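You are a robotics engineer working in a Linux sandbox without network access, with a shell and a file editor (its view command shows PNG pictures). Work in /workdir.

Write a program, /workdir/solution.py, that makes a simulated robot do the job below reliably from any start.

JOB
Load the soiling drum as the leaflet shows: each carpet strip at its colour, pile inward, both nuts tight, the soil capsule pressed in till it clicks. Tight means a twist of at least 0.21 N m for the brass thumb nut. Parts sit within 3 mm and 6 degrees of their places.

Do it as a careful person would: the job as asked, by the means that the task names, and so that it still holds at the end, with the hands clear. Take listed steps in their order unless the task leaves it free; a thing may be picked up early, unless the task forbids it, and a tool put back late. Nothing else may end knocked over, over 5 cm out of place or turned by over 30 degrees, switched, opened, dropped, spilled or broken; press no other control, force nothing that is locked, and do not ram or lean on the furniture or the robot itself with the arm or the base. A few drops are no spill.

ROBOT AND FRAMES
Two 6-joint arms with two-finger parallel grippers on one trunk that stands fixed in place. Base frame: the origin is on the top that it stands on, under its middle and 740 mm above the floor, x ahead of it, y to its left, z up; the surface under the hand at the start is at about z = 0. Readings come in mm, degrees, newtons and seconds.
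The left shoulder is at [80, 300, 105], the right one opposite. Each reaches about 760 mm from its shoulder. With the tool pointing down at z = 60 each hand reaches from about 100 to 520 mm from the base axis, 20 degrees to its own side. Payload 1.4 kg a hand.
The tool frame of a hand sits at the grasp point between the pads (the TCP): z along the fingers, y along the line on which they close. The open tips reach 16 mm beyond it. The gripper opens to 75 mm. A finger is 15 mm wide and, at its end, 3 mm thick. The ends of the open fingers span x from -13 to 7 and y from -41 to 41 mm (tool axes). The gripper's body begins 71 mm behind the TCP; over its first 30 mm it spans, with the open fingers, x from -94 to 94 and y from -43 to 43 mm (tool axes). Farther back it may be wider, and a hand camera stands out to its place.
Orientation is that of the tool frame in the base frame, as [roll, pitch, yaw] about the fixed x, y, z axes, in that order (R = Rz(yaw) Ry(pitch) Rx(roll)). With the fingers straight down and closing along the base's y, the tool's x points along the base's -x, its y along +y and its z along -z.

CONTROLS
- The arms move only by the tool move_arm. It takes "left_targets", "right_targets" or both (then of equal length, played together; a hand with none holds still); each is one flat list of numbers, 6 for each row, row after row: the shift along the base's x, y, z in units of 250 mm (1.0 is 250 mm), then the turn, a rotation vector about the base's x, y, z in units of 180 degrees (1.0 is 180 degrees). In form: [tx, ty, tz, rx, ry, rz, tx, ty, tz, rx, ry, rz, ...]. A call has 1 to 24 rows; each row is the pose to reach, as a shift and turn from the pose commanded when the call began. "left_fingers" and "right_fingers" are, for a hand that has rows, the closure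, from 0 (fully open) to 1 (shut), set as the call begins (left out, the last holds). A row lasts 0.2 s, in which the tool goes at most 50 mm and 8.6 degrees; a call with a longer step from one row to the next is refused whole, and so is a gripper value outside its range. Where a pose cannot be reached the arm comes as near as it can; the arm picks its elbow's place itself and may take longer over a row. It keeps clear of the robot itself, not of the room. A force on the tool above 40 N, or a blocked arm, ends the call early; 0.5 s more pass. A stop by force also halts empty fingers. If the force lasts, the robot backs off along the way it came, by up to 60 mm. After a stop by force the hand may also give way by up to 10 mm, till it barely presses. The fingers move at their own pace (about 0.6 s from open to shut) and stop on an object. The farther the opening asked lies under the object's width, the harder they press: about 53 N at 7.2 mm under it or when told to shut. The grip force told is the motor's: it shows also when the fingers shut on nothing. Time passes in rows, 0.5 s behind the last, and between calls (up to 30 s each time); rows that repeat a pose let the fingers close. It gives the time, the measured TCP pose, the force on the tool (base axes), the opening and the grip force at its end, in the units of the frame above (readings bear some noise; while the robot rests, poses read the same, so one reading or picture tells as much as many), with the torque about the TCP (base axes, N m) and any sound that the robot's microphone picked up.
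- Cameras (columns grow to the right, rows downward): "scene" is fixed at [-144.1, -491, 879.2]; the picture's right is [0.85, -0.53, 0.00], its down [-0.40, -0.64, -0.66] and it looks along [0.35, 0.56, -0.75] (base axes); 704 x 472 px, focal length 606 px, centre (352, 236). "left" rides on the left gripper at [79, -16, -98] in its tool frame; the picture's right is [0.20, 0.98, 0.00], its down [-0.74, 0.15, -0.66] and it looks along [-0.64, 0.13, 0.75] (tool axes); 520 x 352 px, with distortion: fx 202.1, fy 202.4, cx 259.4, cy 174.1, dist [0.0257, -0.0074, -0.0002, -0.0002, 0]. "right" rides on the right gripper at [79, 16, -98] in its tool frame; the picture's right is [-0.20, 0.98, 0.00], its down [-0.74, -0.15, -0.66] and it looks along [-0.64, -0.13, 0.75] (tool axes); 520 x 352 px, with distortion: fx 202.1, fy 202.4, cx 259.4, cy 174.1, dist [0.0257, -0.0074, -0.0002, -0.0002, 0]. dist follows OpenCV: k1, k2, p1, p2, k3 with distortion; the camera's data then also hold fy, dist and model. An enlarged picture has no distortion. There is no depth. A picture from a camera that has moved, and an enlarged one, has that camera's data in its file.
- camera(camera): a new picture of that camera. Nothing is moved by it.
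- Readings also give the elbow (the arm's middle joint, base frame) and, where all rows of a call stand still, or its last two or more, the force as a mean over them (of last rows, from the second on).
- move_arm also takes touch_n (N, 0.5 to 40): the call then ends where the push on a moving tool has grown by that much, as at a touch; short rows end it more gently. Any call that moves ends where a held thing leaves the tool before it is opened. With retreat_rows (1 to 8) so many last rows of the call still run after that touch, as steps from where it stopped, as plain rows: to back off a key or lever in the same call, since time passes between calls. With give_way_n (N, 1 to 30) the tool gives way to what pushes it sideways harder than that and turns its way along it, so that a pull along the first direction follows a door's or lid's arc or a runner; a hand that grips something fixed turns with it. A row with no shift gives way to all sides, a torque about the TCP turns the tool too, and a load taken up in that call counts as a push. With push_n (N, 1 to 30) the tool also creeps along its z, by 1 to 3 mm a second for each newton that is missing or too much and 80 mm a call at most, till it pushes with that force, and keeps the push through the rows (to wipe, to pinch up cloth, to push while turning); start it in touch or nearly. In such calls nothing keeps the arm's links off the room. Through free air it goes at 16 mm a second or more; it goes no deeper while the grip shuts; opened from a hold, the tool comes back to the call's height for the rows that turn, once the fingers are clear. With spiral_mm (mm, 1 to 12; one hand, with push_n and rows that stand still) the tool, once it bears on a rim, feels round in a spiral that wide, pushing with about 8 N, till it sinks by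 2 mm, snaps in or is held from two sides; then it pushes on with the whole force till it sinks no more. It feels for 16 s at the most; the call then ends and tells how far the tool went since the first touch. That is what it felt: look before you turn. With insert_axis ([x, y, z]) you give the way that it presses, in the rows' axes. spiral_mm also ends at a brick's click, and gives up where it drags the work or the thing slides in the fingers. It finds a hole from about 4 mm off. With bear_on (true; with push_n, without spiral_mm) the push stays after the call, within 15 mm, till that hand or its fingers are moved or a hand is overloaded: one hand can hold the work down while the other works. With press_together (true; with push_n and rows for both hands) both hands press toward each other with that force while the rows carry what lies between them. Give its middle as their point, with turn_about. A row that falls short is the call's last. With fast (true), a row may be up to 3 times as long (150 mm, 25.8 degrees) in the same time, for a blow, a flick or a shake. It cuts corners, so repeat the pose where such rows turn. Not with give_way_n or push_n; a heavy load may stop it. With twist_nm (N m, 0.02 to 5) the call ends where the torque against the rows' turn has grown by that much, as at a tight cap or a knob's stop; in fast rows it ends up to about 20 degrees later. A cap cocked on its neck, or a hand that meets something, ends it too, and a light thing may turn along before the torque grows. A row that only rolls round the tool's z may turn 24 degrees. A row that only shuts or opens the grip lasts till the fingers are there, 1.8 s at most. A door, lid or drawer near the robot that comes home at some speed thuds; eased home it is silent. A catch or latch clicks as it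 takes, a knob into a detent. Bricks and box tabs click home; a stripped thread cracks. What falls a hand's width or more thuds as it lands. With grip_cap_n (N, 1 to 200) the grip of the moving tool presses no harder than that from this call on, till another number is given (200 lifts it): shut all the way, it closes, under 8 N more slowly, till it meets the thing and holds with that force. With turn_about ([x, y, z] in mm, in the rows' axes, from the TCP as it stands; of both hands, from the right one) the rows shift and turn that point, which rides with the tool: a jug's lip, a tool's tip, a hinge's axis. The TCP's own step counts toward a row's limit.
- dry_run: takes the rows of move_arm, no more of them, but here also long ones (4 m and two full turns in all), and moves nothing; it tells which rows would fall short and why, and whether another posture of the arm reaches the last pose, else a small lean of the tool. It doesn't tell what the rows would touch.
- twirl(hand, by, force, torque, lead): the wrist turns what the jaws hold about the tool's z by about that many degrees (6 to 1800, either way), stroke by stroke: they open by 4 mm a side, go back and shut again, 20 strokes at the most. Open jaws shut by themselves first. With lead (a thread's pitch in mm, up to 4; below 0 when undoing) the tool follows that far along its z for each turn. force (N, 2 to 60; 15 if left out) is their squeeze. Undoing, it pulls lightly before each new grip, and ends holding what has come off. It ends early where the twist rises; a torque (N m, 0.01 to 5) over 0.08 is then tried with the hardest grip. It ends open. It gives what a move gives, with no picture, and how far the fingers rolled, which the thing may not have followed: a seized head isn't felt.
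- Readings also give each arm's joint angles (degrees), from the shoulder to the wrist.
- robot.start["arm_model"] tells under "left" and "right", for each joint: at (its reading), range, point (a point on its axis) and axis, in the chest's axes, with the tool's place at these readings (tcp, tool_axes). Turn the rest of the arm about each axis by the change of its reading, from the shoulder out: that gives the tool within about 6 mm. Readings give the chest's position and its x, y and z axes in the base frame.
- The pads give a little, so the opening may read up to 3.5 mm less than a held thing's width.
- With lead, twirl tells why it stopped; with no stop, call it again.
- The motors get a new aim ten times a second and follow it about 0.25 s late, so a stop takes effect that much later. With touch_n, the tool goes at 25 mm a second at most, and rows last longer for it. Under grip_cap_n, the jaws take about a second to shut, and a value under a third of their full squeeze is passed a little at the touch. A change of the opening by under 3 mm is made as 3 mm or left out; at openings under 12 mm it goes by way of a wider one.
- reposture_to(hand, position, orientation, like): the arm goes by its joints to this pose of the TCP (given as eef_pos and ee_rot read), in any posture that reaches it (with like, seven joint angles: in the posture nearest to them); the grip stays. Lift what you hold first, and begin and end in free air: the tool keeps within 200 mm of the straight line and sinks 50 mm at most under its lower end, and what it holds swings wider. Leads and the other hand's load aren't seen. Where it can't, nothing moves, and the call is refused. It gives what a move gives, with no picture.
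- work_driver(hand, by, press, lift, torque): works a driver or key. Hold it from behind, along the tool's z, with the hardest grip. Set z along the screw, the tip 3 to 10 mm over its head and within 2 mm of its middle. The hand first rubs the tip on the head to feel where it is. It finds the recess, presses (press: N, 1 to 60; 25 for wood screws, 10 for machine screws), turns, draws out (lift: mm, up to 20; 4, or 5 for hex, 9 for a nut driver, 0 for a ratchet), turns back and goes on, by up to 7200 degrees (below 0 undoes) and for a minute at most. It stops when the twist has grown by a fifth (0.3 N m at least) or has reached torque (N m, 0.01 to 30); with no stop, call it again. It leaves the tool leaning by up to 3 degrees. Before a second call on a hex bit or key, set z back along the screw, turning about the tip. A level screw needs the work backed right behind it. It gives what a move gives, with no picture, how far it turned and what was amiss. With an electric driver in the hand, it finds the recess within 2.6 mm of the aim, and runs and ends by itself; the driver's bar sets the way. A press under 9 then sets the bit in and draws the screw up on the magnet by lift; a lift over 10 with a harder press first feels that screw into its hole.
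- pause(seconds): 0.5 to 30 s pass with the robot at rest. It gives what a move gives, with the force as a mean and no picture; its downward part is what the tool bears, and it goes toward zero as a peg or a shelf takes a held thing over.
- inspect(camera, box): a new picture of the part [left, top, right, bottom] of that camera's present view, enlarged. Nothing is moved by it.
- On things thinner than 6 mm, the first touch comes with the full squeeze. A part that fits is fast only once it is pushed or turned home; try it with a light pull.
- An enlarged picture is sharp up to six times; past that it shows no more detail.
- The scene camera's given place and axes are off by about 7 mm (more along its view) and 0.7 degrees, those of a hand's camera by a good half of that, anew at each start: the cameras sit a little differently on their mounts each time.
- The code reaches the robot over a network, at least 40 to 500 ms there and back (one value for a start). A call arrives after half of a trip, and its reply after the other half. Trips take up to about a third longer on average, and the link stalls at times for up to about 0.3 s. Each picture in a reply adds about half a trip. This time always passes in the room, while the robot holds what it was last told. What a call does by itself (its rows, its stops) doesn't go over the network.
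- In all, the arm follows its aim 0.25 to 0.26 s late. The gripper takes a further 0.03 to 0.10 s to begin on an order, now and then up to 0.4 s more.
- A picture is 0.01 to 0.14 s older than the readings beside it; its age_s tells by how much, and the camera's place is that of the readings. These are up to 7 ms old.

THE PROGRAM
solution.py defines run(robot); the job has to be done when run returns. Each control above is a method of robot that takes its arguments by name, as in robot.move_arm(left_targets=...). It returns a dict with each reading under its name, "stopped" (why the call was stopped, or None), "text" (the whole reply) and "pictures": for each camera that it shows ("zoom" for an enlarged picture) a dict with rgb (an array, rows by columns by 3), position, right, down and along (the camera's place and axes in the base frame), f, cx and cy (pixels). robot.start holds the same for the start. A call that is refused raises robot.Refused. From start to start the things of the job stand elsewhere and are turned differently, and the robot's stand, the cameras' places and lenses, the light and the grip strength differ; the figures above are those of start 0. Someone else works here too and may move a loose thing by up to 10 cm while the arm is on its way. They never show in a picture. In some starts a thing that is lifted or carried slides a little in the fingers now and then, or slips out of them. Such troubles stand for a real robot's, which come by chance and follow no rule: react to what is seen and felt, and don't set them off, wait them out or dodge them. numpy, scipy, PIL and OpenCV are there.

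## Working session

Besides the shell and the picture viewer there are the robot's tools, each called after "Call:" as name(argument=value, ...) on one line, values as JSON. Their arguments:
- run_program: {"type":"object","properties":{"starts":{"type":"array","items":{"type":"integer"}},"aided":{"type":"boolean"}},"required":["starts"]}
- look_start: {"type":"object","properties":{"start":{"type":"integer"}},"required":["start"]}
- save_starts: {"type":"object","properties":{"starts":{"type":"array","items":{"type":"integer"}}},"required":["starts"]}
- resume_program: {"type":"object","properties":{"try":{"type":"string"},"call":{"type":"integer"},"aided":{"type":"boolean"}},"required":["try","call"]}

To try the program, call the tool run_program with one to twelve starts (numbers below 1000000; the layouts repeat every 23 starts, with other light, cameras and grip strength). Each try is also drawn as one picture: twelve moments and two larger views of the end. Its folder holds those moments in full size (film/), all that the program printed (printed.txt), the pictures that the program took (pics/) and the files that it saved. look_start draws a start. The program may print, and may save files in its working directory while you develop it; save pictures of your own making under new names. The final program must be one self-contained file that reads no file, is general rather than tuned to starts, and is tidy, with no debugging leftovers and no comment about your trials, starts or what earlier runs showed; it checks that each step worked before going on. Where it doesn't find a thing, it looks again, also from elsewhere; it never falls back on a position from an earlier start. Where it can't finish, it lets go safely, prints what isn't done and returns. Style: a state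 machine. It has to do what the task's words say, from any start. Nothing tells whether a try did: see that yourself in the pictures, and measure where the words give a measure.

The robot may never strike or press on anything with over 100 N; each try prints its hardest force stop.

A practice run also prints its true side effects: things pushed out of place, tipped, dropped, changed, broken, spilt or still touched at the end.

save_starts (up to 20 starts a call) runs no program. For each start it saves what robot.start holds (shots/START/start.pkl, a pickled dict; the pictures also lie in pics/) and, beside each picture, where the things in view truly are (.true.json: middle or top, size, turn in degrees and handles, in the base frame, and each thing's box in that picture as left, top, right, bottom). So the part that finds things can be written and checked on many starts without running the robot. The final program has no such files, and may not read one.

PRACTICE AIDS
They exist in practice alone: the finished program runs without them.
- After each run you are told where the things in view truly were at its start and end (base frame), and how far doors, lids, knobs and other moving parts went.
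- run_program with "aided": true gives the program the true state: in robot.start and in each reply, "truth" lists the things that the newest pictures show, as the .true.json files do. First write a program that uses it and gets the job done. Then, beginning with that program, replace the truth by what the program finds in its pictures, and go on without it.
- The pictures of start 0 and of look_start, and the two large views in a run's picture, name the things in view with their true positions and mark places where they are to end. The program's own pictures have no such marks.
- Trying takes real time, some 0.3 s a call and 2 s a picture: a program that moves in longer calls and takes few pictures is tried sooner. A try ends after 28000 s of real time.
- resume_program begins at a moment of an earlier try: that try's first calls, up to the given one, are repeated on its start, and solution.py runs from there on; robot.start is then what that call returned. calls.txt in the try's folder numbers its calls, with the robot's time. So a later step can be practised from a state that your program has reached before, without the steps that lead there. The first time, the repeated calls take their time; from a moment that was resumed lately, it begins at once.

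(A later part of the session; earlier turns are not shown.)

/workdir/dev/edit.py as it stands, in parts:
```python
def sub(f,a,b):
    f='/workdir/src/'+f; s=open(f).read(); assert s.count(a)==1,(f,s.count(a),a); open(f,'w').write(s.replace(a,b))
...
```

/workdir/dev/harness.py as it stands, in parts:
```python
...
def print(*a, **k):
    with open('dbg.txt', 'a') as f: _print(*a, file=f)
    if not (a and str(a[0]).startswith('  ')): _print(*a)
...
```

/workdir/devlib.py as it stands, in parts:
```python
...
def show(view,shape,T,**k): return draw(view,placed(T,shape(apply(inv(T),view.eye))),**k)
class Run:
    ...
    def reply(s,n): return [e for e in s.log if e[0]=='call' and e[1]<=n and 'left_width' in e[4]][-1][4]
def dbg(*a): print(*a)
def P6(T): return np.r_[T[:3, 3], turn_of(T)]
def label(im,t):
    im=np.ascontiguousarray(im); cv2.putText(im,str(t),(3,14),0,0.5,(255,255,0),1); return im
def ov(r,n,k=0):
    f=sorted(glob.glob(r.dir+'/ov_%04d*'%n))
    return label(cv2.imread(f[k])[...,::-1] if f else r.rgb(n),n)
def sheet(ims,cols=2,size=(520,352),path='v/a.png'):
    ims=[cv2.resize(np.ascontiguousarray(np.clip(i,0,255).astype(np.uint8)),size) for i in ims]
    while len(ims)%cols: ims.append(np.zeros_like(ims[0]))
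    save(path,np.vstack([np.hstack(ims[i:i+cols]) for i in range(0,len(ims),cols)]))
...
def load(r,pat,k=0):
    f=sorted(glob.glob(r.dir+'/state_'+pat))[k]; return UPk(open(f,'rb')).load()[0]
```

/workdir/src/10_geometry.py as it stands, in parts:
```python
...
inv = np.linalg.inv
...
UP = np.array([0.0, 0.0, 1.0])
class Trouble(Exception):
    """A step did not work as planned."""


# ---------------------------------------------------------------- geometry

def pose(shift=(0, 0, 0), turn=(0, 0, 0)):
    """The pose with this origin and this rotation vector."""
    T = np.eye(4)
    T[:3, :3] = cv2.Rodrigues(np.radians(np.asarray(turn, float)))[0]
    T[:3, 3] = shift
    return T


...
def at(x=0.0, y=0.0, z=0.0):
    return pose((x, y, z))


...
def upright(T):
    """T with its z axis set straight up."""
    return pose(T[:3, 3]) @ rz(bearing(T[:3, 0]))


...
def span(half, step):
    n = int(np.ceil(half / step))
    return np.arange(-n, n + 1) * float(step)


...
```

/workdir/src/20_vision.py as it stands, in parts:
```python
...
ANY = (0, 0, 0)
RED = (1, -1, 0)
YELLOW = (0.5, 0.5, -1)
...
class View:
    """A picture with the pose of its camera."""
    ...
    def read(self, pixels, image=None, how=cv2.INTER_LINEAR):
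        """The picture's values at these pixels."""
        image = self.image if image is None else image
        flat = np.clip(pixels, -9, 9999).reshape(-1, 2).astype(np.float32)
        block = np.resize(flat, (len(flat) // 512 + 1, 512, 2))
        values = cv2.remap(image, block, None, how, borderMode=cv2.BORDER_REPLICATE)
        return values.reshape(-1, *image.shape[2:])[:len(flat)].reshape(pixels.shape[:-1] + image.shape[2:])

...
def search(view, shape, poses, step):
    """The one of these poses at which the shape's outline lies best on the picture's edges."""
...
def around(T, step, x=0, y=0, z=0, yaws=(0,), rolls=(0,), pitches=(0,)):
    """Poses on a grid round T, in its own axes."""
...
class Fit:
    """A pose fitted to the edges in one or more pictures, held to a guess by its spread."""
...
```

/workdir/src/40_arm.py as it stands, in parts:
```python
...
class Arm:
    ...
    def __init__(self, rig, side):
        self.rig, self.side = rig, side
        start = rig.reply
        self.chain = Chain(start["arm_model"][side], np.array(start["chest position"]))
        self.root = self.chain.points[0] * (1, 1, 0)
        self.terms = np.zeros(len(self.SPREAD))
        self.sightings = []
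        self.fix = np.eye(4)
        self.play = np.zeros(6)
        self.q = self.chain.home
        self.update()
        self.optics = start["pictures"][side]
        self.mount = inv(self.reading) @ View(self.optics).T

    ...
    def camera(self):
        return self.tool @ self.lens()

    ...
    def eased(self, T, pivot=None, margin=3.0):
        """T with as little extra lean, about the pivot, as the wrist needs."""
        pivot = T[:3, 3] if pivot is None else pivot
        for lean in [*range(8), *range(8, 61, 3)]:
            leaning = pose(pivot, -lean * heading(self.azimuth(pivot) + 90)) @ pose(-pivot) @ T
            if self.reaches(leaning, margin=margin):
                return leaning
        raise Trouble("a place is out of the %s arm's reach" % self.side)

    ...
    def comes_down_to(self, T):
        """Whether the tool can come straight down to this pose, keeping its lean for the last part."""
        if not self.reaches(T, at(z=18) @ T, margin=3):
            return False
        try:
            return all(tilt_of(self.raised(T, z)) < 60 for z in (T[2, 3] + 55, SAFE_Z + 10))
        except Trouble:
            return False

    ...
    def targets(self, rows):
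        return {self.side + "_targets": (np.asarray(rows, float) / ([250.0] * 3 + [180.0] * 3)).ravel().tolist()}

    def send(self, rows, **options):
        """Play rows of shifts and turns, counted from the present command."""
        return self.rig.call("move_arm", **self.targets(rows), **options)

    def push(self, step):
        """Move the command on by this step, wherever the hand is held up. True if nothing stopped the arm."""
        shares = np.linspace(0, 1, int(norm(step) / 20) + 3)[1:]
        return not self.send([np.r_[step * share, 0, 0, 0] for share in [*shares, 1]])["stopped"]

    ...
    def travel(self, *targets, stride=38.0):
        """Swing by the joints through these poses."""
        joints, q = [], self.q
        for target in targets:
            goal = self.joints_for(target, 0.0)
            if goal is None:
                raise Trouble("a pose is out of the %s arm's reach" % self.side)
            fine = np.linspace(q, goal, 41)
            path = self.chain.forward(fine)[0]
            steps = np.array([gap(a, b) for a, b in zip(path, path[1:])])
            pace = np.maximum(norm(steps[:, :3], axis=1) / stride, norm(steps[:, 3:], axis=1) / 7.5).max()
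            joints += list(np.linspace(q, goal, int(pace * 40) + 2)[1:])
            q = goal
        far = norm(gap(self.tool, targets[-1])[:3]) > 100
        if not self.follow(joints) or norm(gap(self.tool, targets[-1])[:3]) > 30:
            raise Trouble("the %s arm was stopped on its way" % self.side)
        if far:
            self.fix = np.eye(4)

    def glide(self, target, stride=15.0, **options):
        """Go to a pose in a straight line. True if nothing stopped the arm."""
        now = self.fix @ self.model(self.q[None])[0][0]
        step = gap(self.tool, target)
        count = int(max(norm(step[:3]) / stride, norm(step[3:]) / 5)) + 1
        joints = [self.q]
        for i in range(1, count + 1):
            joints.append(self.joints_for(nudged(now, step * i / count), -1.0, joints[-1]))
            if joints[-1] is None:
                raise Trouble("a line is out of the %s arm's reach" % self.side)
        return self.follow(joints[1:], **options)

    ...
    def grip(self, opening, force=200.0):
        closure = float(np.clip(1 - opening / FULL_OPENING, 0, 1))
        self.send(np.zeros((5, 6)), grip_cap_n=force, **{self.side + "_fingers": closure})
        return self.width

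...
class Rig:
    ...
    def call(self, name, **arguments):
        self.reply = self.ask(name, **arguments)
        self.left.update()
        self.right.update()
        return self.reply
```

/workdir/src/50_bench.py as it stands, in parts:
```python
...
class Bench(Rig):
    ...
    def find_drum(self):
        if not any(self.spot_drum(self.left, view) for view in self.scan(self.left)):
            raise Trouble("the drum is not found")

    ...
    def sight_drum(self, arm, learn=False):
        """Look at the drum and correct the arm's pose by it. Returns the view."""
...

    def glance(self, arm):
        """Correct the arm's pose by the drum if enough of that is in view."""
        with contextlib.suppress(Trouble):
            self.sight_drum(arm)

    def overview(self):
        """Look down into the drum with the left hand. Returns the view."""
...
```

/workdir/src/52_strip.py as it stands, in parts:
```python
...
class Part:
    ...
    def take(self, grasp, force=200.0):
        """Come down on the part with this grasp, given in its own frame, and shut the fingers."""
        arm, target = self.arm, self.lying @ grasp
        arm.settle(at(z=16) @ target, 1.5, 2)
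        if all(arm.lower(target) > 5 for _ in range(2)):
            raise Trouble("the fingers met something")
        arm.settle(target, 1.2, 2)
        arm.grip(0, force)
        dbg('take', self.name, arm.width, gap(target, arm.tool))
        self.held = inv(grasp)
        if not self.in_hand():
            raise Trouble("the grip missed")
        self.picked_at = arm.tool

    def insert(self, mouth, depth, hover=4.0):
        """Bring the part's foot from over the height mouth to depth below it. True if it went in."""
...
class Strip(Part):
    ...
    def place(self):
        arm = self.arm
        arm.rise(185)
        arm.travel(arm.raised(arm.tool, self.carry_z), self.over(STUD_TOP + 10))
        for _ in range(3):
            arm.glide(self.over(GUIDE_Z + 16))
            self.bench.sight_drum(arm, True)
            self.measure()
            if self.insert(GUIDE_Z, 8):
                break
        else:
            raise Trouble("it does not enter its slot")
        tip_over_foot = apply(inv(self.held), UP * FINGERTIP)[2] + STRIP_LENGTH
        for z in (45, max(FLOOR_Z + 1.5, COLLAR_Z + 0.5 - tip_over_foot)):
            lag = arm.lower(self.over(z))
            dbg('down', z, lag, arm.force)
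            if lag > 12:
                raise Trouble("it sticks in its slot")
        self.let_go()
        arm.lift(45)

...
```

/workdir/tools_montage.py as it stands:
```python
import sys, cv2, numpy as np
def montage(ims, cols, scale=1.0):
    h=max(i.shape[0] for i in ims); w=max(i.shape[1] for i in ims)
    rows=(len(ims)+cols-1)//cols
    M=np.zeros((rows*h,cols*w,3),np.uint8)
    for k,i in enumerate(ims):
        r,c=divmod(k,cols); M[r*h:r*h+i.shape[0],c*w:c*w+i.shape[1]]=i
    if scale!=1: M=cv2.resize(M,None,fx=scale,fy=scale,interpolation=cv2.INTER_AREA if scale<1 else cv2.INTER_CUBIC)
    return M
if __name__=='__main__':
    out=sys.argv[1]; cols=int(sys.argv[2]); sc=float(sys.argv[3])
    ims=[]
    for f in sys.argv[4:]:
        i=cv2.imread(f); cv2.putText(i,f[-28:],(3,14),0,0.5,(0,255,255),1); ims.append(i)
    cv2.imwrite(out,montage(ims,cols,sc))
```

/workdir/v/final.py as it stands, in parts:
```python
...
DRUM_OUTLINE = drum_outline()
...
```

```bash
cd /workdir; grep -rh "left the tool\|leaves the tool\|slid" runs/*/dbg.txt runs/038*/calls.txt 2>/dev/null | cut -c1-220 | sed 's/\[[0-9]*\]//' | sort | uniq -c | sort -rn | head; ls runs/038_start165; head -c 1500 runs/038_start165/calls.txt; grep -n "stopped" runs/038_start165/calls.txt | cut -c1-200 | head -20
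```

```text
      1     stopped: stopped in row 7 (left hand): the held thing left the tool; the commanded pose is now the measured one
      1     stopped in row 7 (left hand): the held thing left the tool; the commanded pose is now the measured one
calls.txt
film
film.png
pics
printed.txt
solution.py
1 1.4 s move_arm
2 3.4 s move_arm
3 4.8 s move_arm
4 6.7 s move_arm
5 9.7 s move_arm
6 11.7 s move_arm
7 11.7 s inspect
8 13.8 s move_arm
9 13.8 s inspect
10 14.9 s move_arm
11 17.9 s move_arm
12 20.9 s move_arm
13 22.9 s move_arm
14 22.9 s inspect
15 24.7 s move_arm
16 24.8 s inspect
17 27.8 s move_arm
18 30.4 s move_arm
19 30.5 s camera
20 33.6 s move_arm
21 33.7 s camera
22 35.1 s inspect
23 38.1 s move_arm
24 38.2 s inspect
25 41.9 s move_arm
26 42.0 s inspect
27 44.4 s move_arm
28 44.5 s inspect
29 47.6 s move_arm
30 47.7 s inspect
31 50.4 s move_arm
32 54.0 s move_arm
33 54.1 s camera
34 56.4 s inspect
35 58.8 s move_arm
36 58.9 s inspect
37 62.7 s move_arm
38 62.7 s inspect
39 65.0 s move_arm
40 65.1 s inspect
41 69.7 s move_arm
42 72.3 s move_arm
43 72.3 s camera
44 76.3 s move_arm
45 78.1 s move_arm
46 78.1 s inspect
47 81.6 s move_arm
48 82.7 s move_arm
49 84.3 s move_arm
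50 86.1 s move_arm
51 87.5 s move_arm
52 88.9 s move_arm
53 91.1 s move_arm
54 92.5 s move_arm
55 92.5 s inspect
56 92.8 s inspect
57 94.1 s move_arm
58 95.1 s move_arm
59 96.1 s move_arm
60 97.1 s move_arm
61 98.6 s move_arm
62 100.5 s move_arm
63 102.9 s move_arm
64 104.7 s move_arm
65 106.0 s move_arm
66 106.1 s inspect
67 106.2 s inspect
68 107.4 s move_arm
69 110.8 s move_arm
70 112.4 s move_arm
71 112.5 s inspect
72 115.9 s move_arm
73 117.1 s move_arm
74 118.0 s move_arm
75 119.6 s move_arm
76 120.6 s move_arm
77 121.6 s move_arm
78 123.3 s move_arm
79 124.5 s move_arm
80 126.0 s move_arm
81
```

```bash
cd /workdir; python3 - <<'E'
import sys; sys.path.insert(0,'dev')
from edit import *
sub('10_geometry.py','''    """A step did not work as planned."""
''','''    """A step did not work as planned."""


class OutOfReach(Trouble):
    """An arm cannot get to a pose."""
''')
sub('40_arm.py','raise Trouble("a place is out of','raise OutOfReach("a place is out of')
sub('40_arm.py','raise Trouble("a pose is out of','raise OutOfReach("a pose is out of')
sub('40_arm.py','raise Trouble("a line is out of','raise OutOfReach("a line is out of')
sub('40_arm.py','''        except Trouble:
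            return False''','''        except OutOfReach:
            return False''')
sub('40_arm.py','''        except Trouble:
            self.push(UP * height)''','''        except OutOfReach:
            self.push(UP * height)''')
sub('40_arm.py','''        return self.rig.call("move_arm", **self.targets(rows), **options)
''','''        reply = self.rig.call("move_arm", **self.targets(rows), **options)
        if self.load_width and (self.width < self.load_width or "left the tool" in (reply["stopped"] or "")):
            self.load_width = 0.0
            raise Trouble("it slipped out of the hand")
        return reply
''')
sub('40_arm.py','''        self.play = np.zeros(6)
''','''        self.play = np.zeros(6)
        self.load_width = 0.0
''')
sub('40_arm.py','''        closure = float(''','''        self.load_width = 0.0
        closure = float(''')
sub('52_strip.py','''        self.picked_at = arm.tool
''','''        self.picked_at = arm.tool
        arm.load_width = self.widths[0]
''')
sub('52_strip.py','''            self.bench.sight_drum(arm, True)
''','''            self.bench.glance(arm, True)
''')
sub('50_bench.py','''    def glance(self, arm):''','''    def glance(self, arm, learn=False):''')
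sub('50_bench.py','''            self.sight_drum(arm)

    def overview''','''            self.sight_drum(arm, learn)

    def overview''')
E
grep -n "sight_drum\|glance" src/*.py; ls runs/038_start165/pics | grep png | tr '\n' ' '; cat runs/038_start165/printed.txt | head -20
```

```text
src/50_bench.py:94:    def sight_drum(self, arm, learn=False):
src/50_bench.py:109:    def glance(self, arm, learn=False):
src/50_bench.py:112:            self.sight_drum(arm, learn)
src/50_bench.py:121:        return self.sight_drum(arm)
src/50_bench.py:132:        return self.sight_drum(arm)
src/50_bench.py:142:            views.append(self.sight_drum(arm, True))
src/52_strip.py:159:            self.bench.glance(arm, True)
src/52_strip.py:180:        self.bench.sight_drum(arm)
src/54_loose.py:188:        self.bench.sight_drum(arm)
src/54_loose.py:192:        self.bench.glance(arm)
src/54_loose.py:198:            self.bench.glance(arm)
src/54_loose.py:265:        self.bench.sight_drum(arm)
src/54_loose.py:269:        self.bench.sight_drum(arm)
src/56_fasten.py:35:        self.bench.sight_drum(self.arm)
src/56_fasten.py:86:        self.bench.sight_drum(arm)
src/56_fasten.py:197:        self.bench.sight_drum(self.arm)
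src/56_fasten.py:240:        self.bench.sight_drum(arm)
000_left.png 000_right.png 000_scene.png 008_zoom.png 011_zoom.png 017_zoom.png 019_zoom.png 023_left.png 026_left.png 027_zoom.png 029_zoom.png 032_zoom.png 034_zoom.png 037_zoom.png 041_right.png 042_zoom.png 044_zoom.png 047_zoom.png 049_zoom.png 053_left.png 057_zoom.png 069_zoom.png 070_zoom.png 082_zoom.png 083_zoom.png 088_zoom.png 103_zoom.png 104_zoom.png 116_zoom.png 117_zoom.png 121_zoom.png 135_zoom.png 136_zoom.png 148_zoom.png 149_zoom.png 153_zoom.png 166_zoom.png 167_zoom.png 178_zoom.png 179_zoom.png 183_zoom.png 195_zoom.png 196_zoom.png 207_zoom.png 208_zoom.png 212_zoom.png 225_zoom.png 226_zoom.png 237_zoom.png 238_zoom.png 242_zoom.png 257_zoom.png 258_zoom.png 268_zoom.png 269_zoom.png 274_left.png 275_zoom.png 280_zoom.png 282_zoom.png 293_zoom.png 294_zoom.png 298_left.png 300_left.png 306_zoom.png 307_zoom.png 312_zoom.png 313_zoom.png 317_zoom.png 318_zoom.png 322_zoom.png 323_zoom.png 327_zoom.png 328_zoom.png 333_zoom.png 334_zoom.png 338_zoom.png 339_zoom.png cream strip 2, check: it is not in its place
tumbler, check: it lies off the drum's middle
tumbler, check: it lies off the drum's middle
tumbler, check: it lies off the drum's middle
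tumbler, check: it lies off the drum's middle
tumbler, check: it lies off the drum's middle
tumbler, check: it lies off the drum's middle
tumbler, check: it lies off the drum's middle
Not done: tumbler, seal ring, lid, thumb nut 1, thumb nut 2, soil capsule
```

```bash
cd /workdir; rm -f v/a.png; python3 - <<'E'
from devlib import *
d='runs/038_start165/pics/'
ims=[label(cv2.imread(d+n+'.png')[...,::-1],n) for n in ('282_zoom','293_zoom','294_zoom','298_left','300_left','306_zoom','307_zoom')]
sheet(ims,2,(780,528))
E
```

```text
(no output)
```

View /workdir/v/a.png

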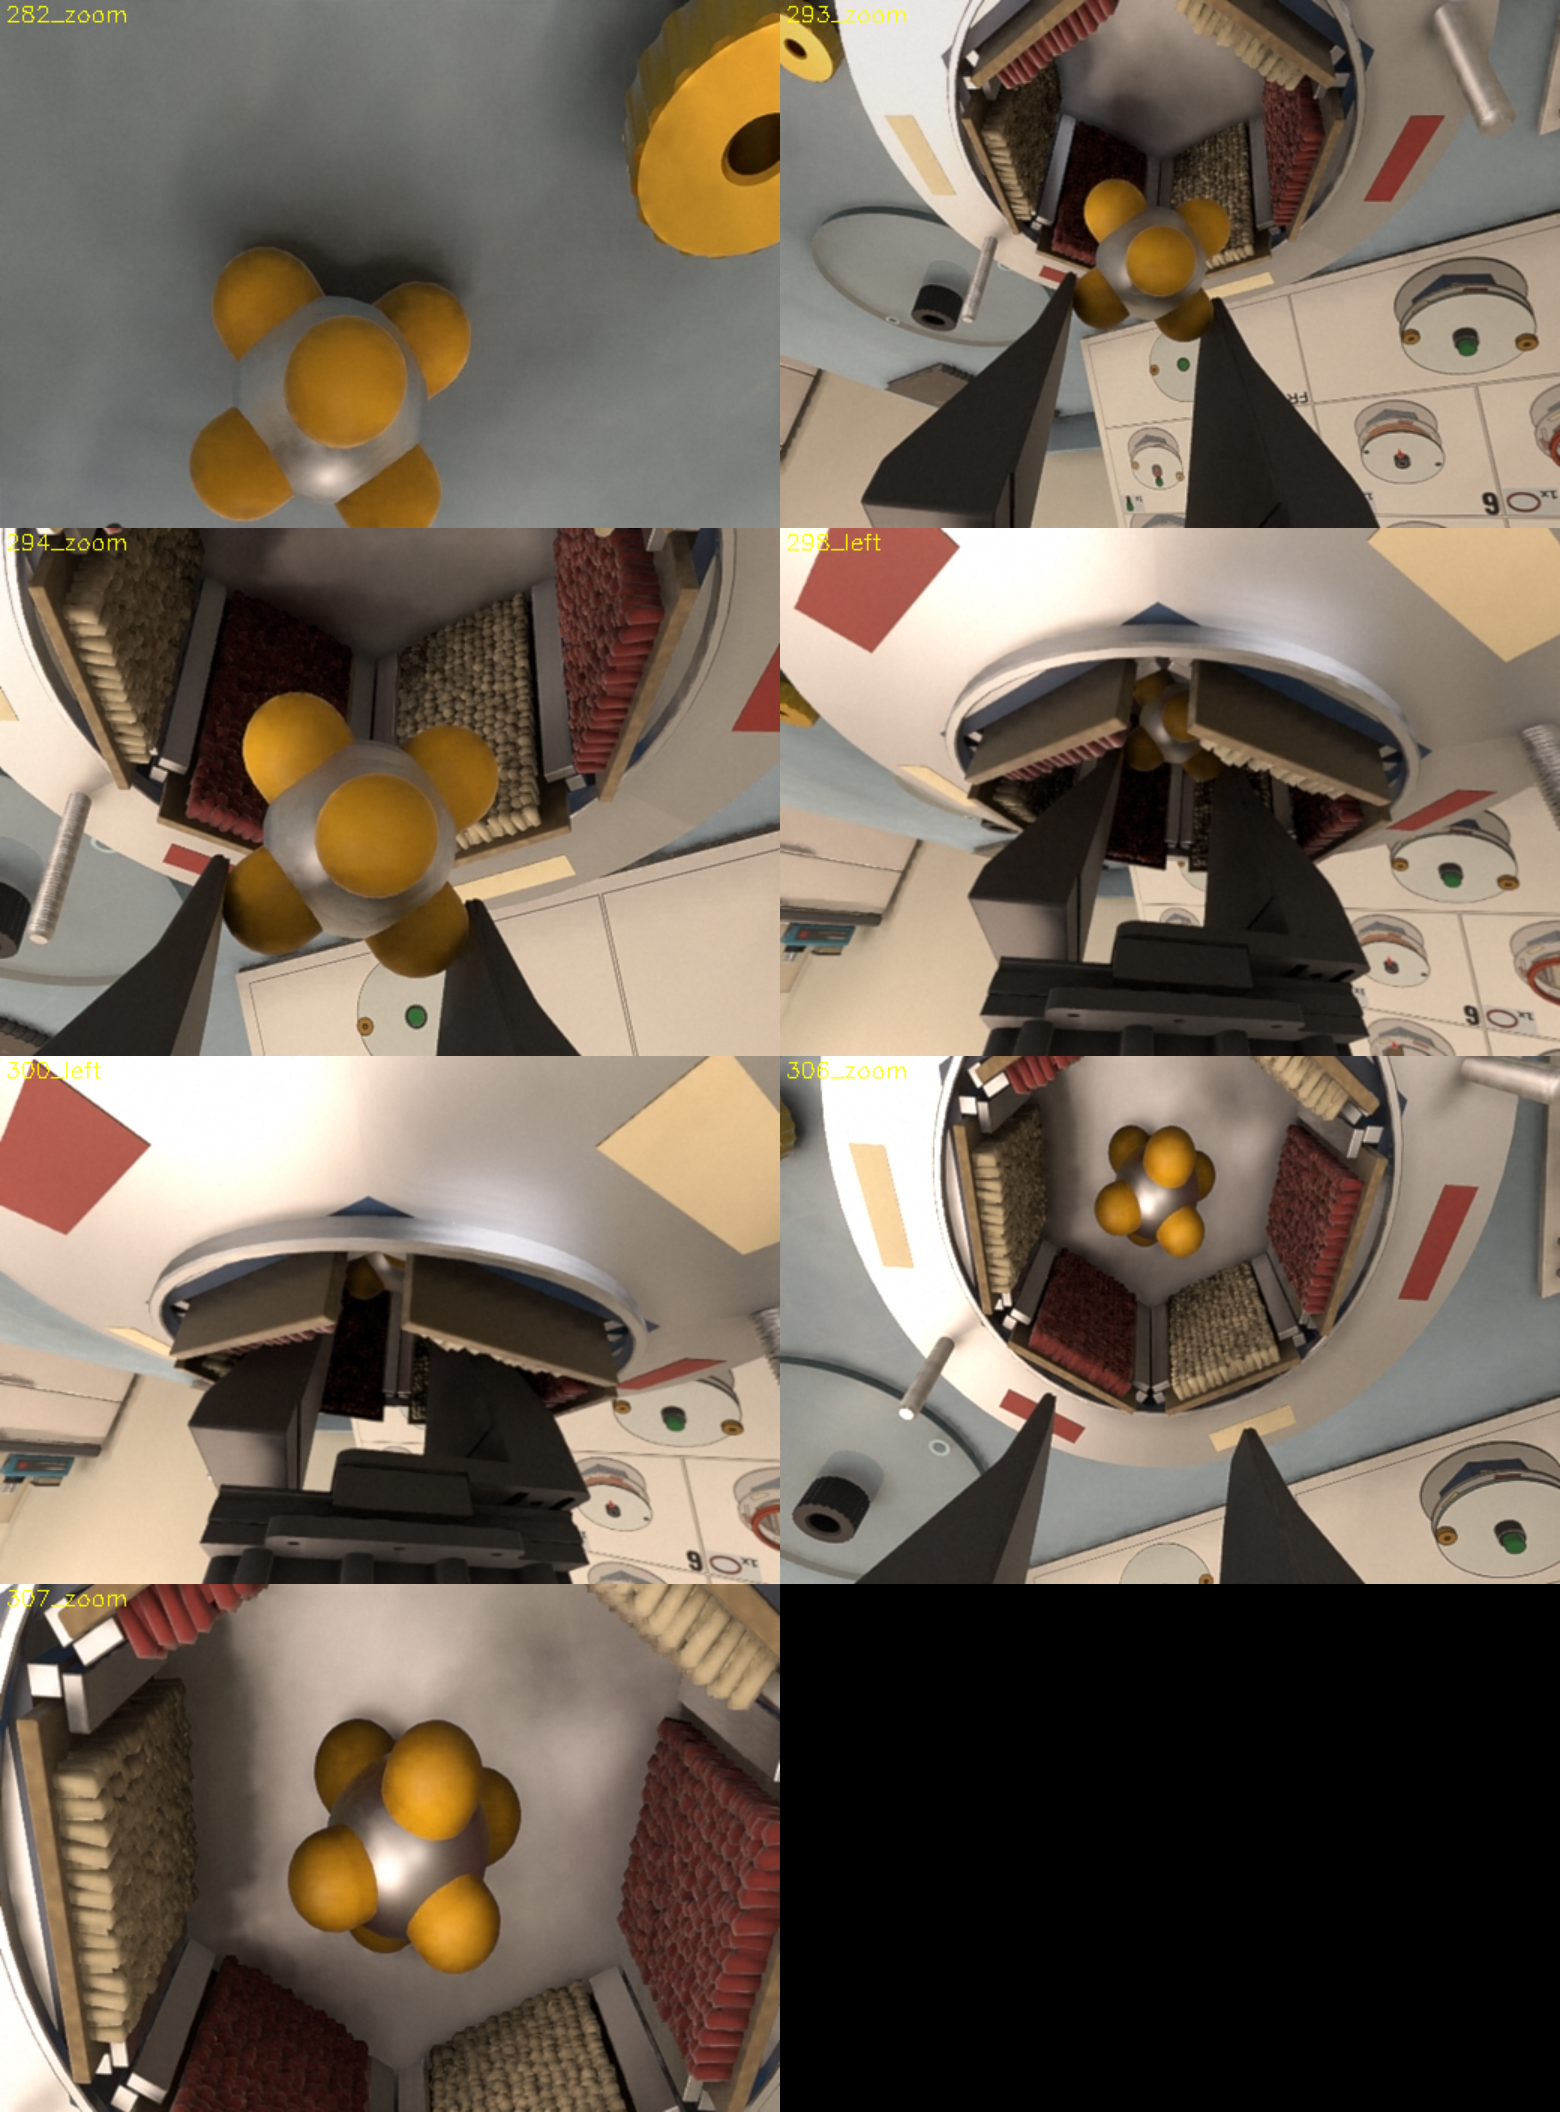

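```bash
cd /workdir; rm -f v/a.png; cat > v/tg.py <<'E'
from devlib import *
import re
ims=[]
for d in sorted(glob.glob('runs/037_*')):
    r=Run(d[5:]); cur=''
    for l in open(d+'/dbg.txt'):
        m=re.search(r'== (\w+) (.*)',l)
        if m: cur=m[1]+' '+m[2]
        if 'tumbler' in cur and re.search(r'\] (held|lag|check|take|grasp)',l): print(d[-3:],l.strip()[:130])
        m=re.search(r'\[(\d+) \d+s\] held',l)
        if m and cur=='place tumbler' and len(ims)<5: ims.append(ov(r,int(m[1])))
ims.append(cv2.imread('runs/038_start165/pics/294_zoom.png')[...,::-1])
sheet(ims,3)
E
python3 -c "exec(open('v/tg.py').read())"
```

```text
146 [213 324s] grasp right True [ 119.73 -174.98   41.46] -16.365374744181715 0.0
146 [227 344s] take tumbler 42.2 [-0.16 -0.09 -0.63 -0.09  0.19 -0.04]
146 [242 366s] grasp left False [ 221.67 -184.39   39.98] -22.907393189800295 22.999999999999993
146 [254 383s] take tumbler 42.2 [-0.62  1.8  -1.62  0.39  0.21 -0.02]
146 [260 391s] held [-0.37 -0.26  1.59  0.3   1.01 -0.4 ] 0.66 42.2
146 [268 400s] lag [-1.   1.4 -2.1] [-0.57 -0.42 10.01  0.32  1.35 14.85] 5.292681663009617 49.4541017626682
146 [274 406s] check [ 0.22 -0.43 -1.4  -0.25  0.46 14.31] 50 0.91
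147 [203 299s] grasp left False [  83.16 -144.41   40.03] -146.0060059514321 22.999999999999993
147 [214 314s] take tumbler 42.2 [ 0.39 -0.61 -0.16  0.3   0.08  0.07]
147 [220 322s] held [-2.11  0.45  0.06  0.65  3.26  0.85] 0.83 42.2
147 [226 329s] lag [-0.4  1.2 -0.4] [  0.11  -0.43  10.25  -3.77   2.44 134.68] 3.3815047018027755 51.24702826278607
147 [232 336s] check [ 0.75 -0.06 -1.47 -0.12  0.16 15.69] 55 1.0
148 [211 319s] grasp left False [ 139.98 -137.32   39.72] -149.85108284547698 22.999999999999993
148 [222 336s] take tumbler 42.2 [ 0.17  0.29  1.13  0.1  -0.11  0.29]
148 [228 344s] held [-0.81  0.15 -0.52  0.11 -0.02 -0.22] 0.77 42.2
148 [235 353s] lag [-0.1  0.4 -0.7] [ -0.22   0.16   8.19   0.07   0.07 134.75] 3.350406488309517 49.76911873937069
148 [241 359s] check [ 0.57 -0.25 -1.24 -0.32  0.31 14.89] 51 0.91
149 [210 350s] grasp right False [ 215.68 -234.05   39.85] 82.04892295609349 22.999999999999993
149 [220 366s] take tumbler 42.1 [-0.82  0.21 -0.52  0.34  0.14  0.34]
149 [226 374s] held [-0.02 -0.46  0.52 -0.96  0.18  0.12] 0.93 42.1
149 [234 385s] lag [-1.1 -1.7 -1.5] [ 0.63 -0.18 10.34 -0.91  0.01 15.03] 4.180795647426912 50.880551438864934
149 [241 399s] check [ 0.37  0.76 -1.44  0.06  0.25 13.41] 54 0.98
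150 [218 408s] grasp right False [ 192.27 -227.04   39.71] 104.1520440800565 22.999999999999993
150 [227 426s] take tumbler 42.1 [ 0.31  0.03 -0.42  0.08 -0.16 -0.09]
150 [233 436s] held [-0.18 -0.61  0.35 -0.48  0.23 -0.45] 0.92 42.1
150 [249 458s] lag [ 0.1 -0.8 -2.8] [-0.25 -0.36 10.68 -0.55  0.34 14.9 ] 4.114033412258074 51.37807278270394
150 [256 473s] check [ 0.09 -0.86 -1.21 -0.02  0.3  13.22] 55 1.0
151 [211 377s] grasp left False [ 112.16 -147.41   39.99] -52.064168987725445 28.000000000000007
151 [222 398s] take tumbler 42.0 [-0.38  0.25 -0.93  0.12 -0.13 -0.01]
151 [228 407s] held [-0.29  0.07  1.13  0.11  0.77 -0.35] 0.77 42.0
151 [235 418s] lag [-2.3  1.2  2.3] [-0.56 -0.2  12.73  3.86  3.73 14.92] 4.357791828930978 51.90717740181455
151 [241 426s] check [ 0.64 -1.13 -1.57 -0.02  0.34  9.87] 55 0.98
152 [213 331s] grasp left False [ 166.39 -218.28   40.23] -69.41246196278014 22.999999999999993
152 [223 348s] take tumbler 42.2 [ 0.62 -0.69  0.11 -0.36 -0.05  0.09]
152 [229 356s] held [-1.58  1.25  0.27  0.25  1.71  0.64] 0.69 42.2
152 [237 366s] lag [-1.1  1.4  2.6] [ 0.45 -0.9  12.33 -0.19  1.46 15.11] 3.882631770421675 53.14642735449564
152 [243 372s] check [ 1.41 -1.24 -1.61 -0.16  0.23 13.11] 55 1.0
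153 [216 329s] grasp right True [ 116.54 -221.49   40.64] 13.614777924106836 0.0
153 [229 346s] take tumbler 42.1 [ 0.89  0.09  0.76 -0.09 -0.01 -0.06]
153 [244 371s] grasp left False [ 157.95 -143.75   40.81] -0.19168315736144506 22.999999999999993
153 [256 387s] take tumbler 42.1 [ 0.69  0.29 -0.19  0.19  0.03 -0.18]
153 [262 395s] held [-0.64 -1.83  0.23 -0.82 -0.46  0.09] 0.81 42.1
153 [280 412s] lag [-1.5  0.9 -1.9] [  -0.23    0.46   10.07   -0.77    0.4  -105.07] 4.000548104234397 50.89819199976747
153 [286 419s] check [ 0.52  0.15 -1.25  0.    0.22 12.84] 55 1.0
154 [204 305s] grasp left False [ 129.35 -115.37   39.82] -82.32117422165776 22.999999999999993
154 [213 318s] take tumbler 42.0 [-0.44 -0.13 -0.34 -0.04  0.16  0.09]
154 [219 325s] held [-0.46  0.61  0.81  0.59  0.42 -0.64] 0.74 42.0
154 [227 334s] lag [-1.2 -0.2  0.3] [ 0.61 -0.08 10.22  0.41  0.26 14.93] 4.521492496804136 50.480507755671724
154 [233 341s] check [ 1.42 -0.8  -1.16 -0.26  0.28 13.99] 48 0.87
155 [205 306s] grasp right False [ 179.58 -219.93   40.21] -46.35667257062249 22.999999999999993
155 [214 318s] take tumbler 42.2 [ 0.33  0.11 -0.03 -0.11  0.18  0.3 ]
155 [220 327s] held [ 0.09 -0.09  0.54  0.01 -0.02  0.3 ] 0.95 42.2
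155 [240 345s] lag [-0.5  0.1 -3.2] [  0.04   0.5   11.6   -0.    -0.44 134.9 ] 4.431965446771436 52.12134542597873
155 [247 358s] check [ 0.12  0.06 -1.53  0.11  0.22 13.41] 52 0.95
161 [212 316s] grasp right False [ 192.97 -222.86   40.24] 91.64193589010875 22.999999999999993
161 [221 329s] take tumbler 42.3 [-0.55  0.43 -0.56 -0.12 -0.26 -0.01]
161 [227 336s] held [ 0.57  0.64  0.49  3.46 -1.91 -0.76] 0.86 42.3
161 [238 347s] lag [ 2.4  4.7 -0.5] [ 0.5   0.12  8.4   3.82 -1.42 14.95] 3.8382201862311476 48.97008386598401
161 [245 360s] check [ 0.27 -0.54 -1.4   0.01  0.26 14.49] 55 1.0
163 [213 322s] grasp left False [ 112.75 -142.98   39.88] -79.81613507056602 22.999999999999993
163 [225 338s] take tumbler 42.4 [ 0.29  1.67 -4.96  0.3  -0.08  0.16]
163 [231 346s] held [-0.04 -0.74  4.87  0.6   0.88 -0.16] 0.7 42.4
163 [242 357s] lag [-2.1  1.8 -1.8] [-0.35  0.09 14.31  0.49  0.99 15.17] 8.514641428299448 50.49876102746499
163 [248 363s] check [ 1.39 -0.05 -1.23 -0.3   0.5  11.25] 46 0.85
```

View /workdir/v/a.png

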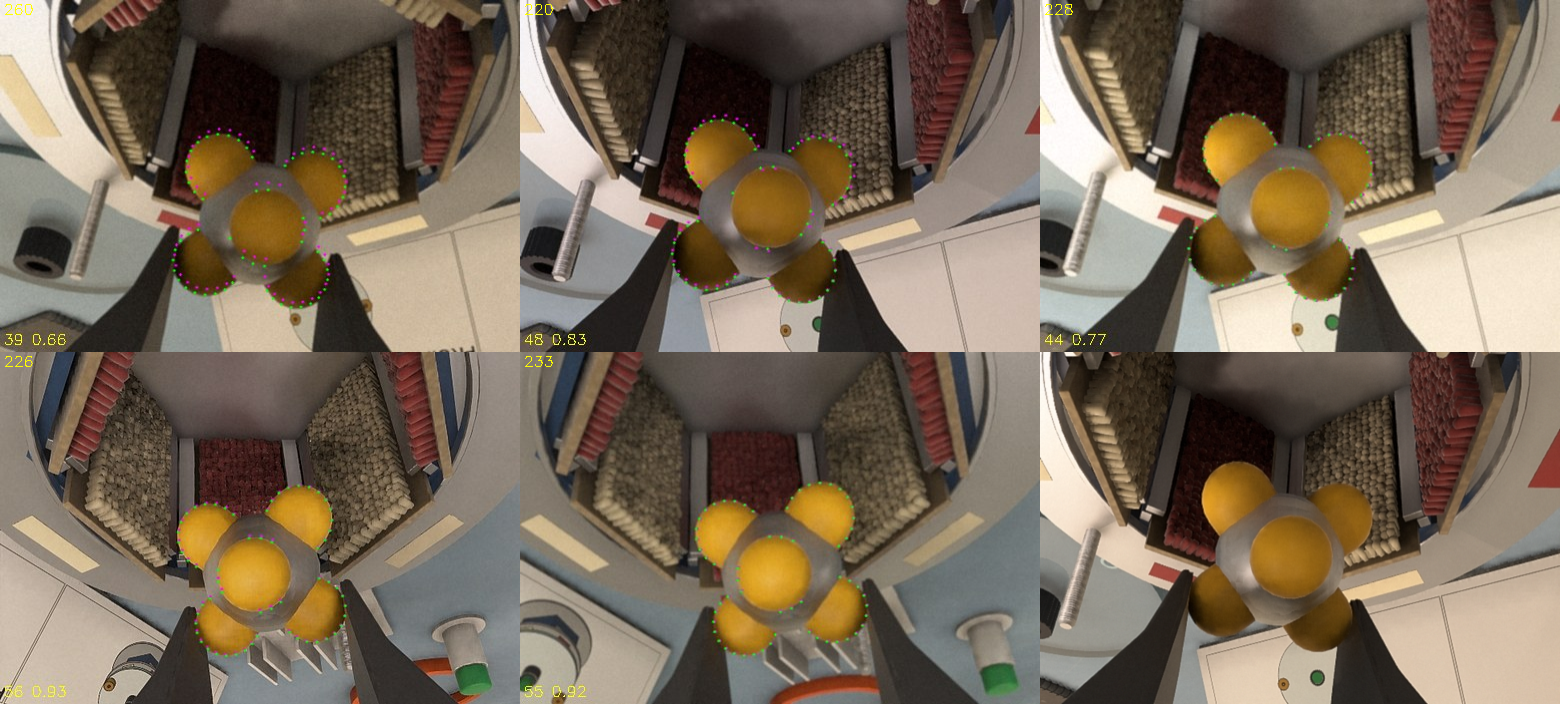

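```bash
cd /workdir; rm -f v/a.png; cat runs/038_start165/pics/300_left.json | head -c 700; cat > v/t165.py <<'E'
from devlib import *
import json
d='runs/038_start165/pics/'
def V(n):
    j=json.load(open(d+n+'.json')); j['rgb']=cv2.imread(d+n+'.png')[...,::-1]; return View(j)
ims=[]
v=V('293_zoom'); T=find_drum(v); print('drum',P6(T))
if T is None: raise SystemExit
f=Fit([(v,drum_shape)],T,(20,20,20,4,4,4),(6,4,3,2,1.5,.8,.5)); D=f.T; print(P6(D),f.hits,f.share)
ims.append(show(v,drum_shape,D,sc=1))
v2=V('294_zoom')
g=upright(D)@at(z=107)
st=search(v2,tumbler_shape,around(g,2,10,10,10,span(56,8)),2)
ft=Fit([(v2,tumbler_shape)],st,(5,5,5,6,6,6),(3,2,1,.7)); print('tum',P6(inv(D)@ft.T),ft.share)
H=inv(v2.T)@ft.T
ims.append(show(v2,tumbler_shape,ft.T,sc=1))
OLD=DRUM_OUTLINE[[tuple(c) in (ANY,RED,YELLOW) for c in DRUM_OUTLINE[:,9:]]]
for n in ('298_left','300_left'):
    v=V(n)
    st=search(v,drum_shape,around(D,2,12,12,12),2)
    f=Fit([(v,drum_shape)],D,(20,20,20,4,4,4),(6,4,3,2,1.5,.8,.5),st)
    print(n,P6(inv(D)@f.T),f.hits,f.share,'tumbler in drum',P6(inv(f.T)@v.T@H))
    fo=Fit([(v,lambda e:OLD)],f.T,(20,20,20,4,4,4),(6,3,1.5,.8,.5))
    print('  old',fo.hits,fo.share,P6(inv(fo.T)@v.T@H))
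    im=show(v,drum_shape,f.T,sc=1); ims.append(show(v,tumbler_shape,v.T@H,sc=1,im=im,col=(255,0,255)))
v=V('306_zoom'); st=search(v,drum_shape,around(D,2,12,12,12),2)
f=Fit([(v,drum_shape)],D,(20,20,20,4,4,4),(6,4,3,2,1.5,.8,.5),st)
v2=V('307_zoom'); fl=f.T@at(z=6)
st=search(v2,tumbler_shape,around(fl,2,18,18,0,span(56,8)),2)
ft=Fit([(v2,tumbler_shape)],st,(5,5,.5,.5,.5,5),(3,2,2),contrast=4); print('end',P6(inv(f.T)@ft.T),ft.share, P6(f.T))
sheet(ims,2,(780,528))
E
python3 -c "exec(open('v/t165.py').read())"; sed -n 275,305p runs/038_start165/calls.txt
```

```text
{"position": [209.5, 176.3, 110.0], "right": [0.5567, 0.8195, -0.1359], "down": [0.4409, -0.1529, 0.8844], "along": [0.704, -0.5522, -0.4464], "f": 202.1, "cx": 259.4, "cy": 174.1, "fy": 202.4, "dist": [0.0257, -0.0074, -0.0002, -0.0002, 0], "model": "radial", "age_s": 0.036}drum [ 282.74  109.5    -1.23   -4.11   -0.75 -121.18]
[ 282.74  109.5    -1.24   -4.11   -0.76 -121.17] 173 0.6603053435114504
tum [ -2.91  -3.6  108.02  -0.8    0.25  16.2 ] 0.8275862068965517
298_left [-4.93  1.5  -0.03 -0.13  0.01 -0.23] 150 0.4658385093167702 tumbler in drum [ 0.62  1.65 23.1  -0.15 -0.02 16.35]
  old 113 0.5947368421052631 [ 0.62  1.64 23.07 -0.15 -0.01 16.35]
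300_left [-5.72  1.69 -0.23 -0.01  0.04 -0.1 ] 129 0.3932926829268293 tumbler in drum [ 0.3  -0.12 11.75 -0.19 -0.06 16.25]
  old 93 0.4744897959183674 [ 0.28 -0.17 11.73 -0.23 -0.04 16.26]
end [ 1.62  3.85  4.27 -0.15  0.09 15.24] 0.9814814814814815 [ 279.6   108.02    2.27   -5.08   -0.86 -120.15]
275 382.4 s pause
276 383.6 s move_arm
277 384.6 s move_arm
278 384.6 s inspect
279 384.7 s inspect
280 386.0 s pause
281 387.1 s move_arm
282 388.1 s move_arm
283 388.2 s inspect
284 388.3 s inspect
285 389.5 s pause
286 390.7 s move_arm
287 391.7 s move_arm
288 391.8 s inspect
289 391.9 s inspect
290 393.1 s pause
291 394.3 s move_arm
292 395.3 s move_arm
293 395.4 s inspect
294 395.5 s inspect
295 396.7 s pause
296 397.9 s move_arm
297 398.9 s move_arm
298 398.9 s inspect
299 399.0 s inspect
300 402.0 s move_arm
```

View /workdir/v/a.png

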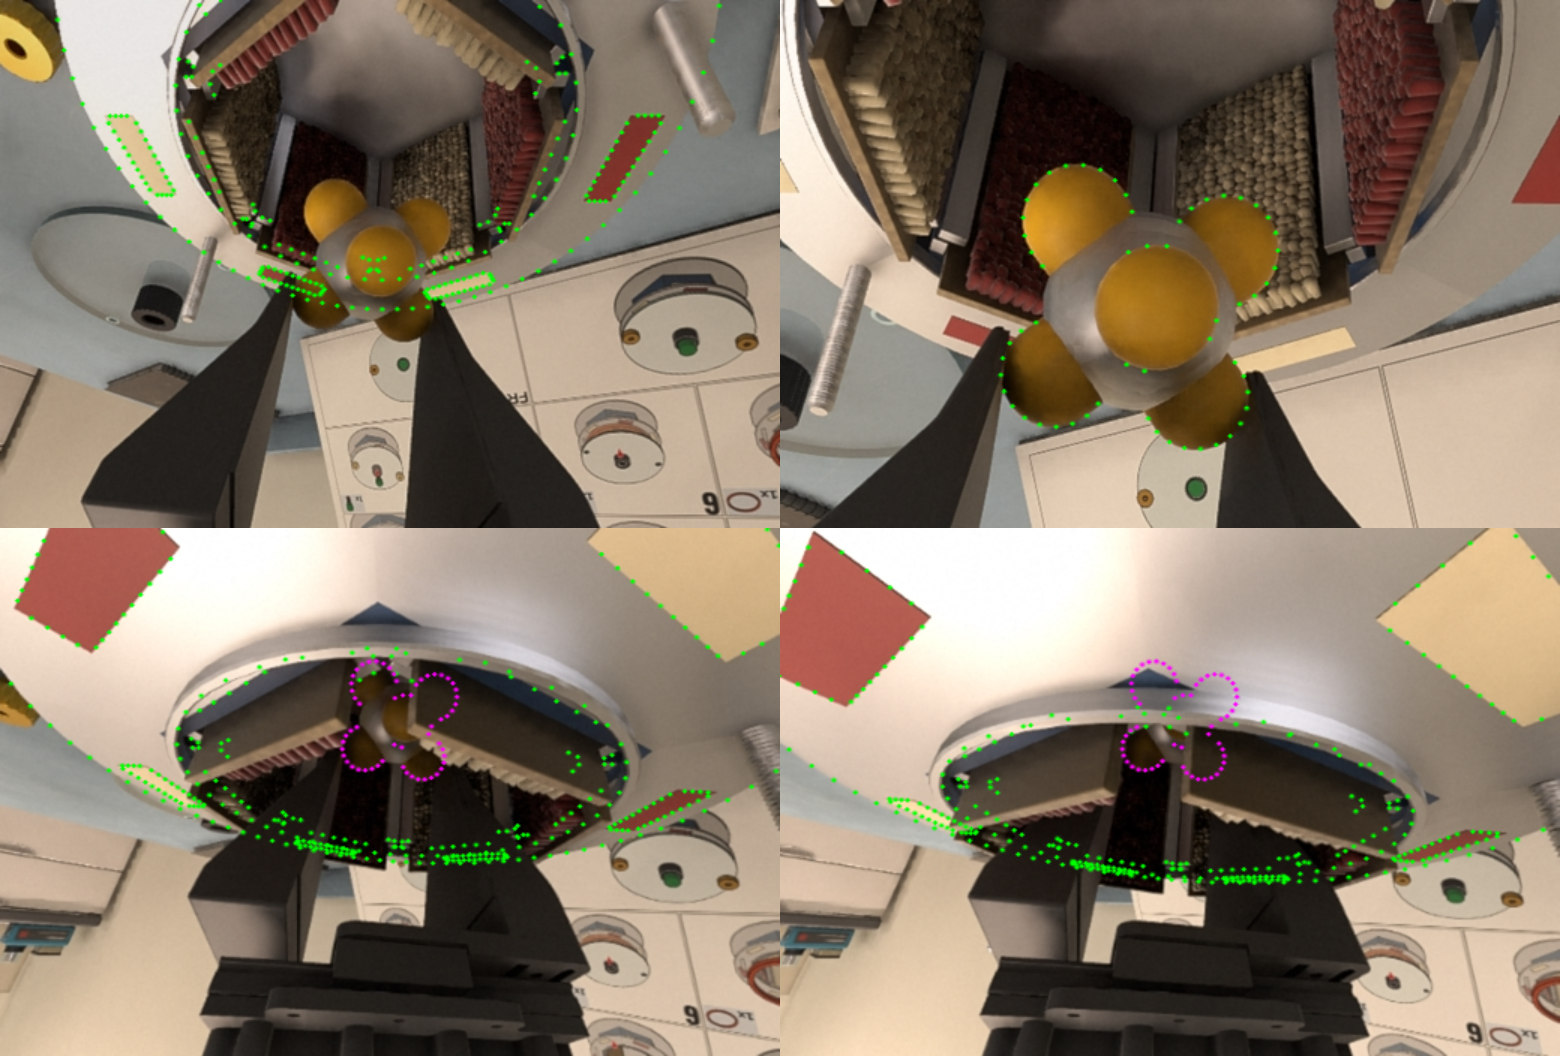

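```bash
cd /workdir; sed -n 250,274p runs/038_start165/calls.txt; cat > solution.py <<'E'
import numpy as np
def tum(r):
    return [(t['name'],t.get('middle'),t.get('turn')) for t in r.get('truth',[]) if 'tumb' in t['name']]
def rep(tag,r):
    print(tag,r['t'],r['left_eef_pos'],r['left_ee_rot'],r['left_width'],r['left_wrist_force'],r.get('stopped'),r.get('heard'),tum(r))
def run(robot):
    s=robot.start
    w=s.get('left_width',42.2)
    r=robot.camera(camera='left'); print(tum(r))
    r=robot.move_arm(left_targets=[0.0]*30,grip_cap_n=200.0,left_fingers=float(1-(w+4.5)/75)); rep('open',r)
    r=robot.camera(camera='left'); print(tum(r))
    r=robot.move_arm(left_targets=[0,0,.07,0,0,0,0,0,.14,0,0,0,0,0,.2,0,0,0,0,0,.2,0,0,0]); rep('lift',r)
    r=robot.camera(camera='left'); print(tum(r))
E
```

```text
250 354.5 s move_arm
251 355.5 s move_arm
252 357.7 s move_arm
253 361.9 s move_arm
254 363.1 s move_arm
255 363.1 s inspect
256 363.3 s inspect
257 364.8 s move_arm
258 365.8 s move_arm
259 368.9 s move_arm
260 369.0 s camera
261 370.0 s move_arm
262 370.1 s camera
263 371.7 s move_arm
264 373.1 s move_arm
265 374.5 s move_arm
266 375.9 s move_arm
267 375.9 s inspect
268 376.0 s inspect
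269 377.2 s pause
270 378.8 s move_arm
271 380.0 s move_arm
272 381.0 s move_arm
273 381.1 s inspect
274 381.2 s inspect
```

Call:
resume_program(try="038_start165", call=261, aided=true)

```text
start 165: the program ran to its end; ended at 373 s after 5 calls; force stops 0; side effects: none; picture: runs/040_start165/film.png
truly, at the start (base frame, mm): cream carpet strip middle [312.0, 285.0, 48.0], turned -90.0 degrees; red carpet strip middle [312.0, 375.0, 48.0], turned -90.0 degrees; cream carpet strip middle [358.0, 285.0, 48.0], turned -90.0 degrees; red carpet strip middle [358.0, 375.0, 48.0], turned -90.0 degrees; cream carpet strip middle [404.0, 285.0, 48.0], turned -90.0 degrees; red carpet strip middle [404.0, 375.0, 48.0], turned -90.0 degrees; studded tumbler middle [141.0, -91.0, 19.0], turned -87.0 degrees; orange seal ring middle [399.0, 551.0, 8.0], turned -97.0 degrees; clear drum lid middle [369.0, -157.0, 17.0], turned -88.0 degrees; brass thumb nut middle [209.0, -22.0, 10.0], turned -74.0 degrees; brass thumb nut middle [204.0, -114.0, 10.0], turned -95.0 degrees; soil capsule middle [240.0, 440.0, 34.0], turned -90.0 degrees; notebook middle [575.0, -370.0, 7.0], turned -86.0 degrees; soiling drum middle [295.0, 110.0, 61.0], turned -90.0 degrees; leaflet middle [588.0, 110.0, 133.0], turned -90.0 degrees
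truly, at the end (base frame, mm): cream carpet strip middle [269.0, 66.0, 49.0], turned 150.0 degrees; red carpet strip middle [244.0, 111.0, 49.0], turned 91.0 degrees; cream carpet strip middle [269.0, 154.0, 49.0], turned 30.0 degrees; red carpet strip middle [320.0, 66.0, 49.0], turned -150.0 degrees; cream carpet strip middle [346.0, 111.0, 49.0], turned -90.0 degrees; red carpet strip middle [321.0, 154.0, 49.0], turned -30.0 degrees; studded tumbler middle [297.0, 106.0, 25.0], turned 30.0 degrees; orange seal ring middle [399.0, 551.0, 8.0], turned -97.0 degrees; clear drum lid middle [369.0, -157.0, 17.0], turned -88.0 degrees; brass thumb nut middle [209.0, -22.0, 10.0], turned -74.0 degrees; brass thumb nut middle [204.0, -114.0, 10.0], turned -95.0 degrees; soil capsule middle [240.0, 440.0, 34.0], turned -90.0 degrees; soiling drum middle [295.0, 110.0, 61.0], turned -90.0 degrees; leaflet middle [588.0, 110.0, 133.0], turned -90.0 degrees; notebook middle [575.0, -370.0, 7.0], turned -86.0 degrees
[('studded tumbler', None, None)]
open 371.7 [295.7, 105.9, 52.1] [-175.8, 23.1, 136.6] 47.0 [-0.8, -0.7, 0.3] None None [('studded tumbler', None, None)]
[('studded tumbler', None, None)]
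lift 373.1 [299.0, 105.8, 101.6] [-176.2, 23.6, 136.6] 47.2 [-0.5, 0.4, -0.4] None None [('studded tumbler', None, None)]
[('studded tumbler', None, None)]
```

```bash
cd /workdir; cat > solution.py <<'E'
import numpy as np
def tum(r):
    return [{k:v for k,v in t.items() if k not in ('box','name','size')} for t in r.get('truth',[]) if 'tumb' in t['name']]
def rep(tag,r):
    print(tag,r['t'],r['left_eef_pos'],r['left_ee_rot'],r['left_width'],r['left_wrist_force'],r.get('stopped'),r.get('heard'))
def run(robot):
    s=robot.start; rep('start',s)
    w=s.get('left_width',42.2)
    r=robot.camera(camera='left'); print(tum(r))
    r=robot.move_arm(left_targets=[0.0]*30,grip_cap_n=200.0,left_fingers=float(1-(w+4.5)/75)); rep('open',r)
    r=robot.camera(camera='left'); print(tum(r))
    r=robot.move_arm(left_targets=[0,0,.07,0,0,0,0,0,.14,0,0,0,0,0,.2,0,0,0,0,0,.2,0,0,0]); rep('lift',r)
    r=robot.camera(camera='left'); print(tum(r))
E
```

```text
(no output)
```

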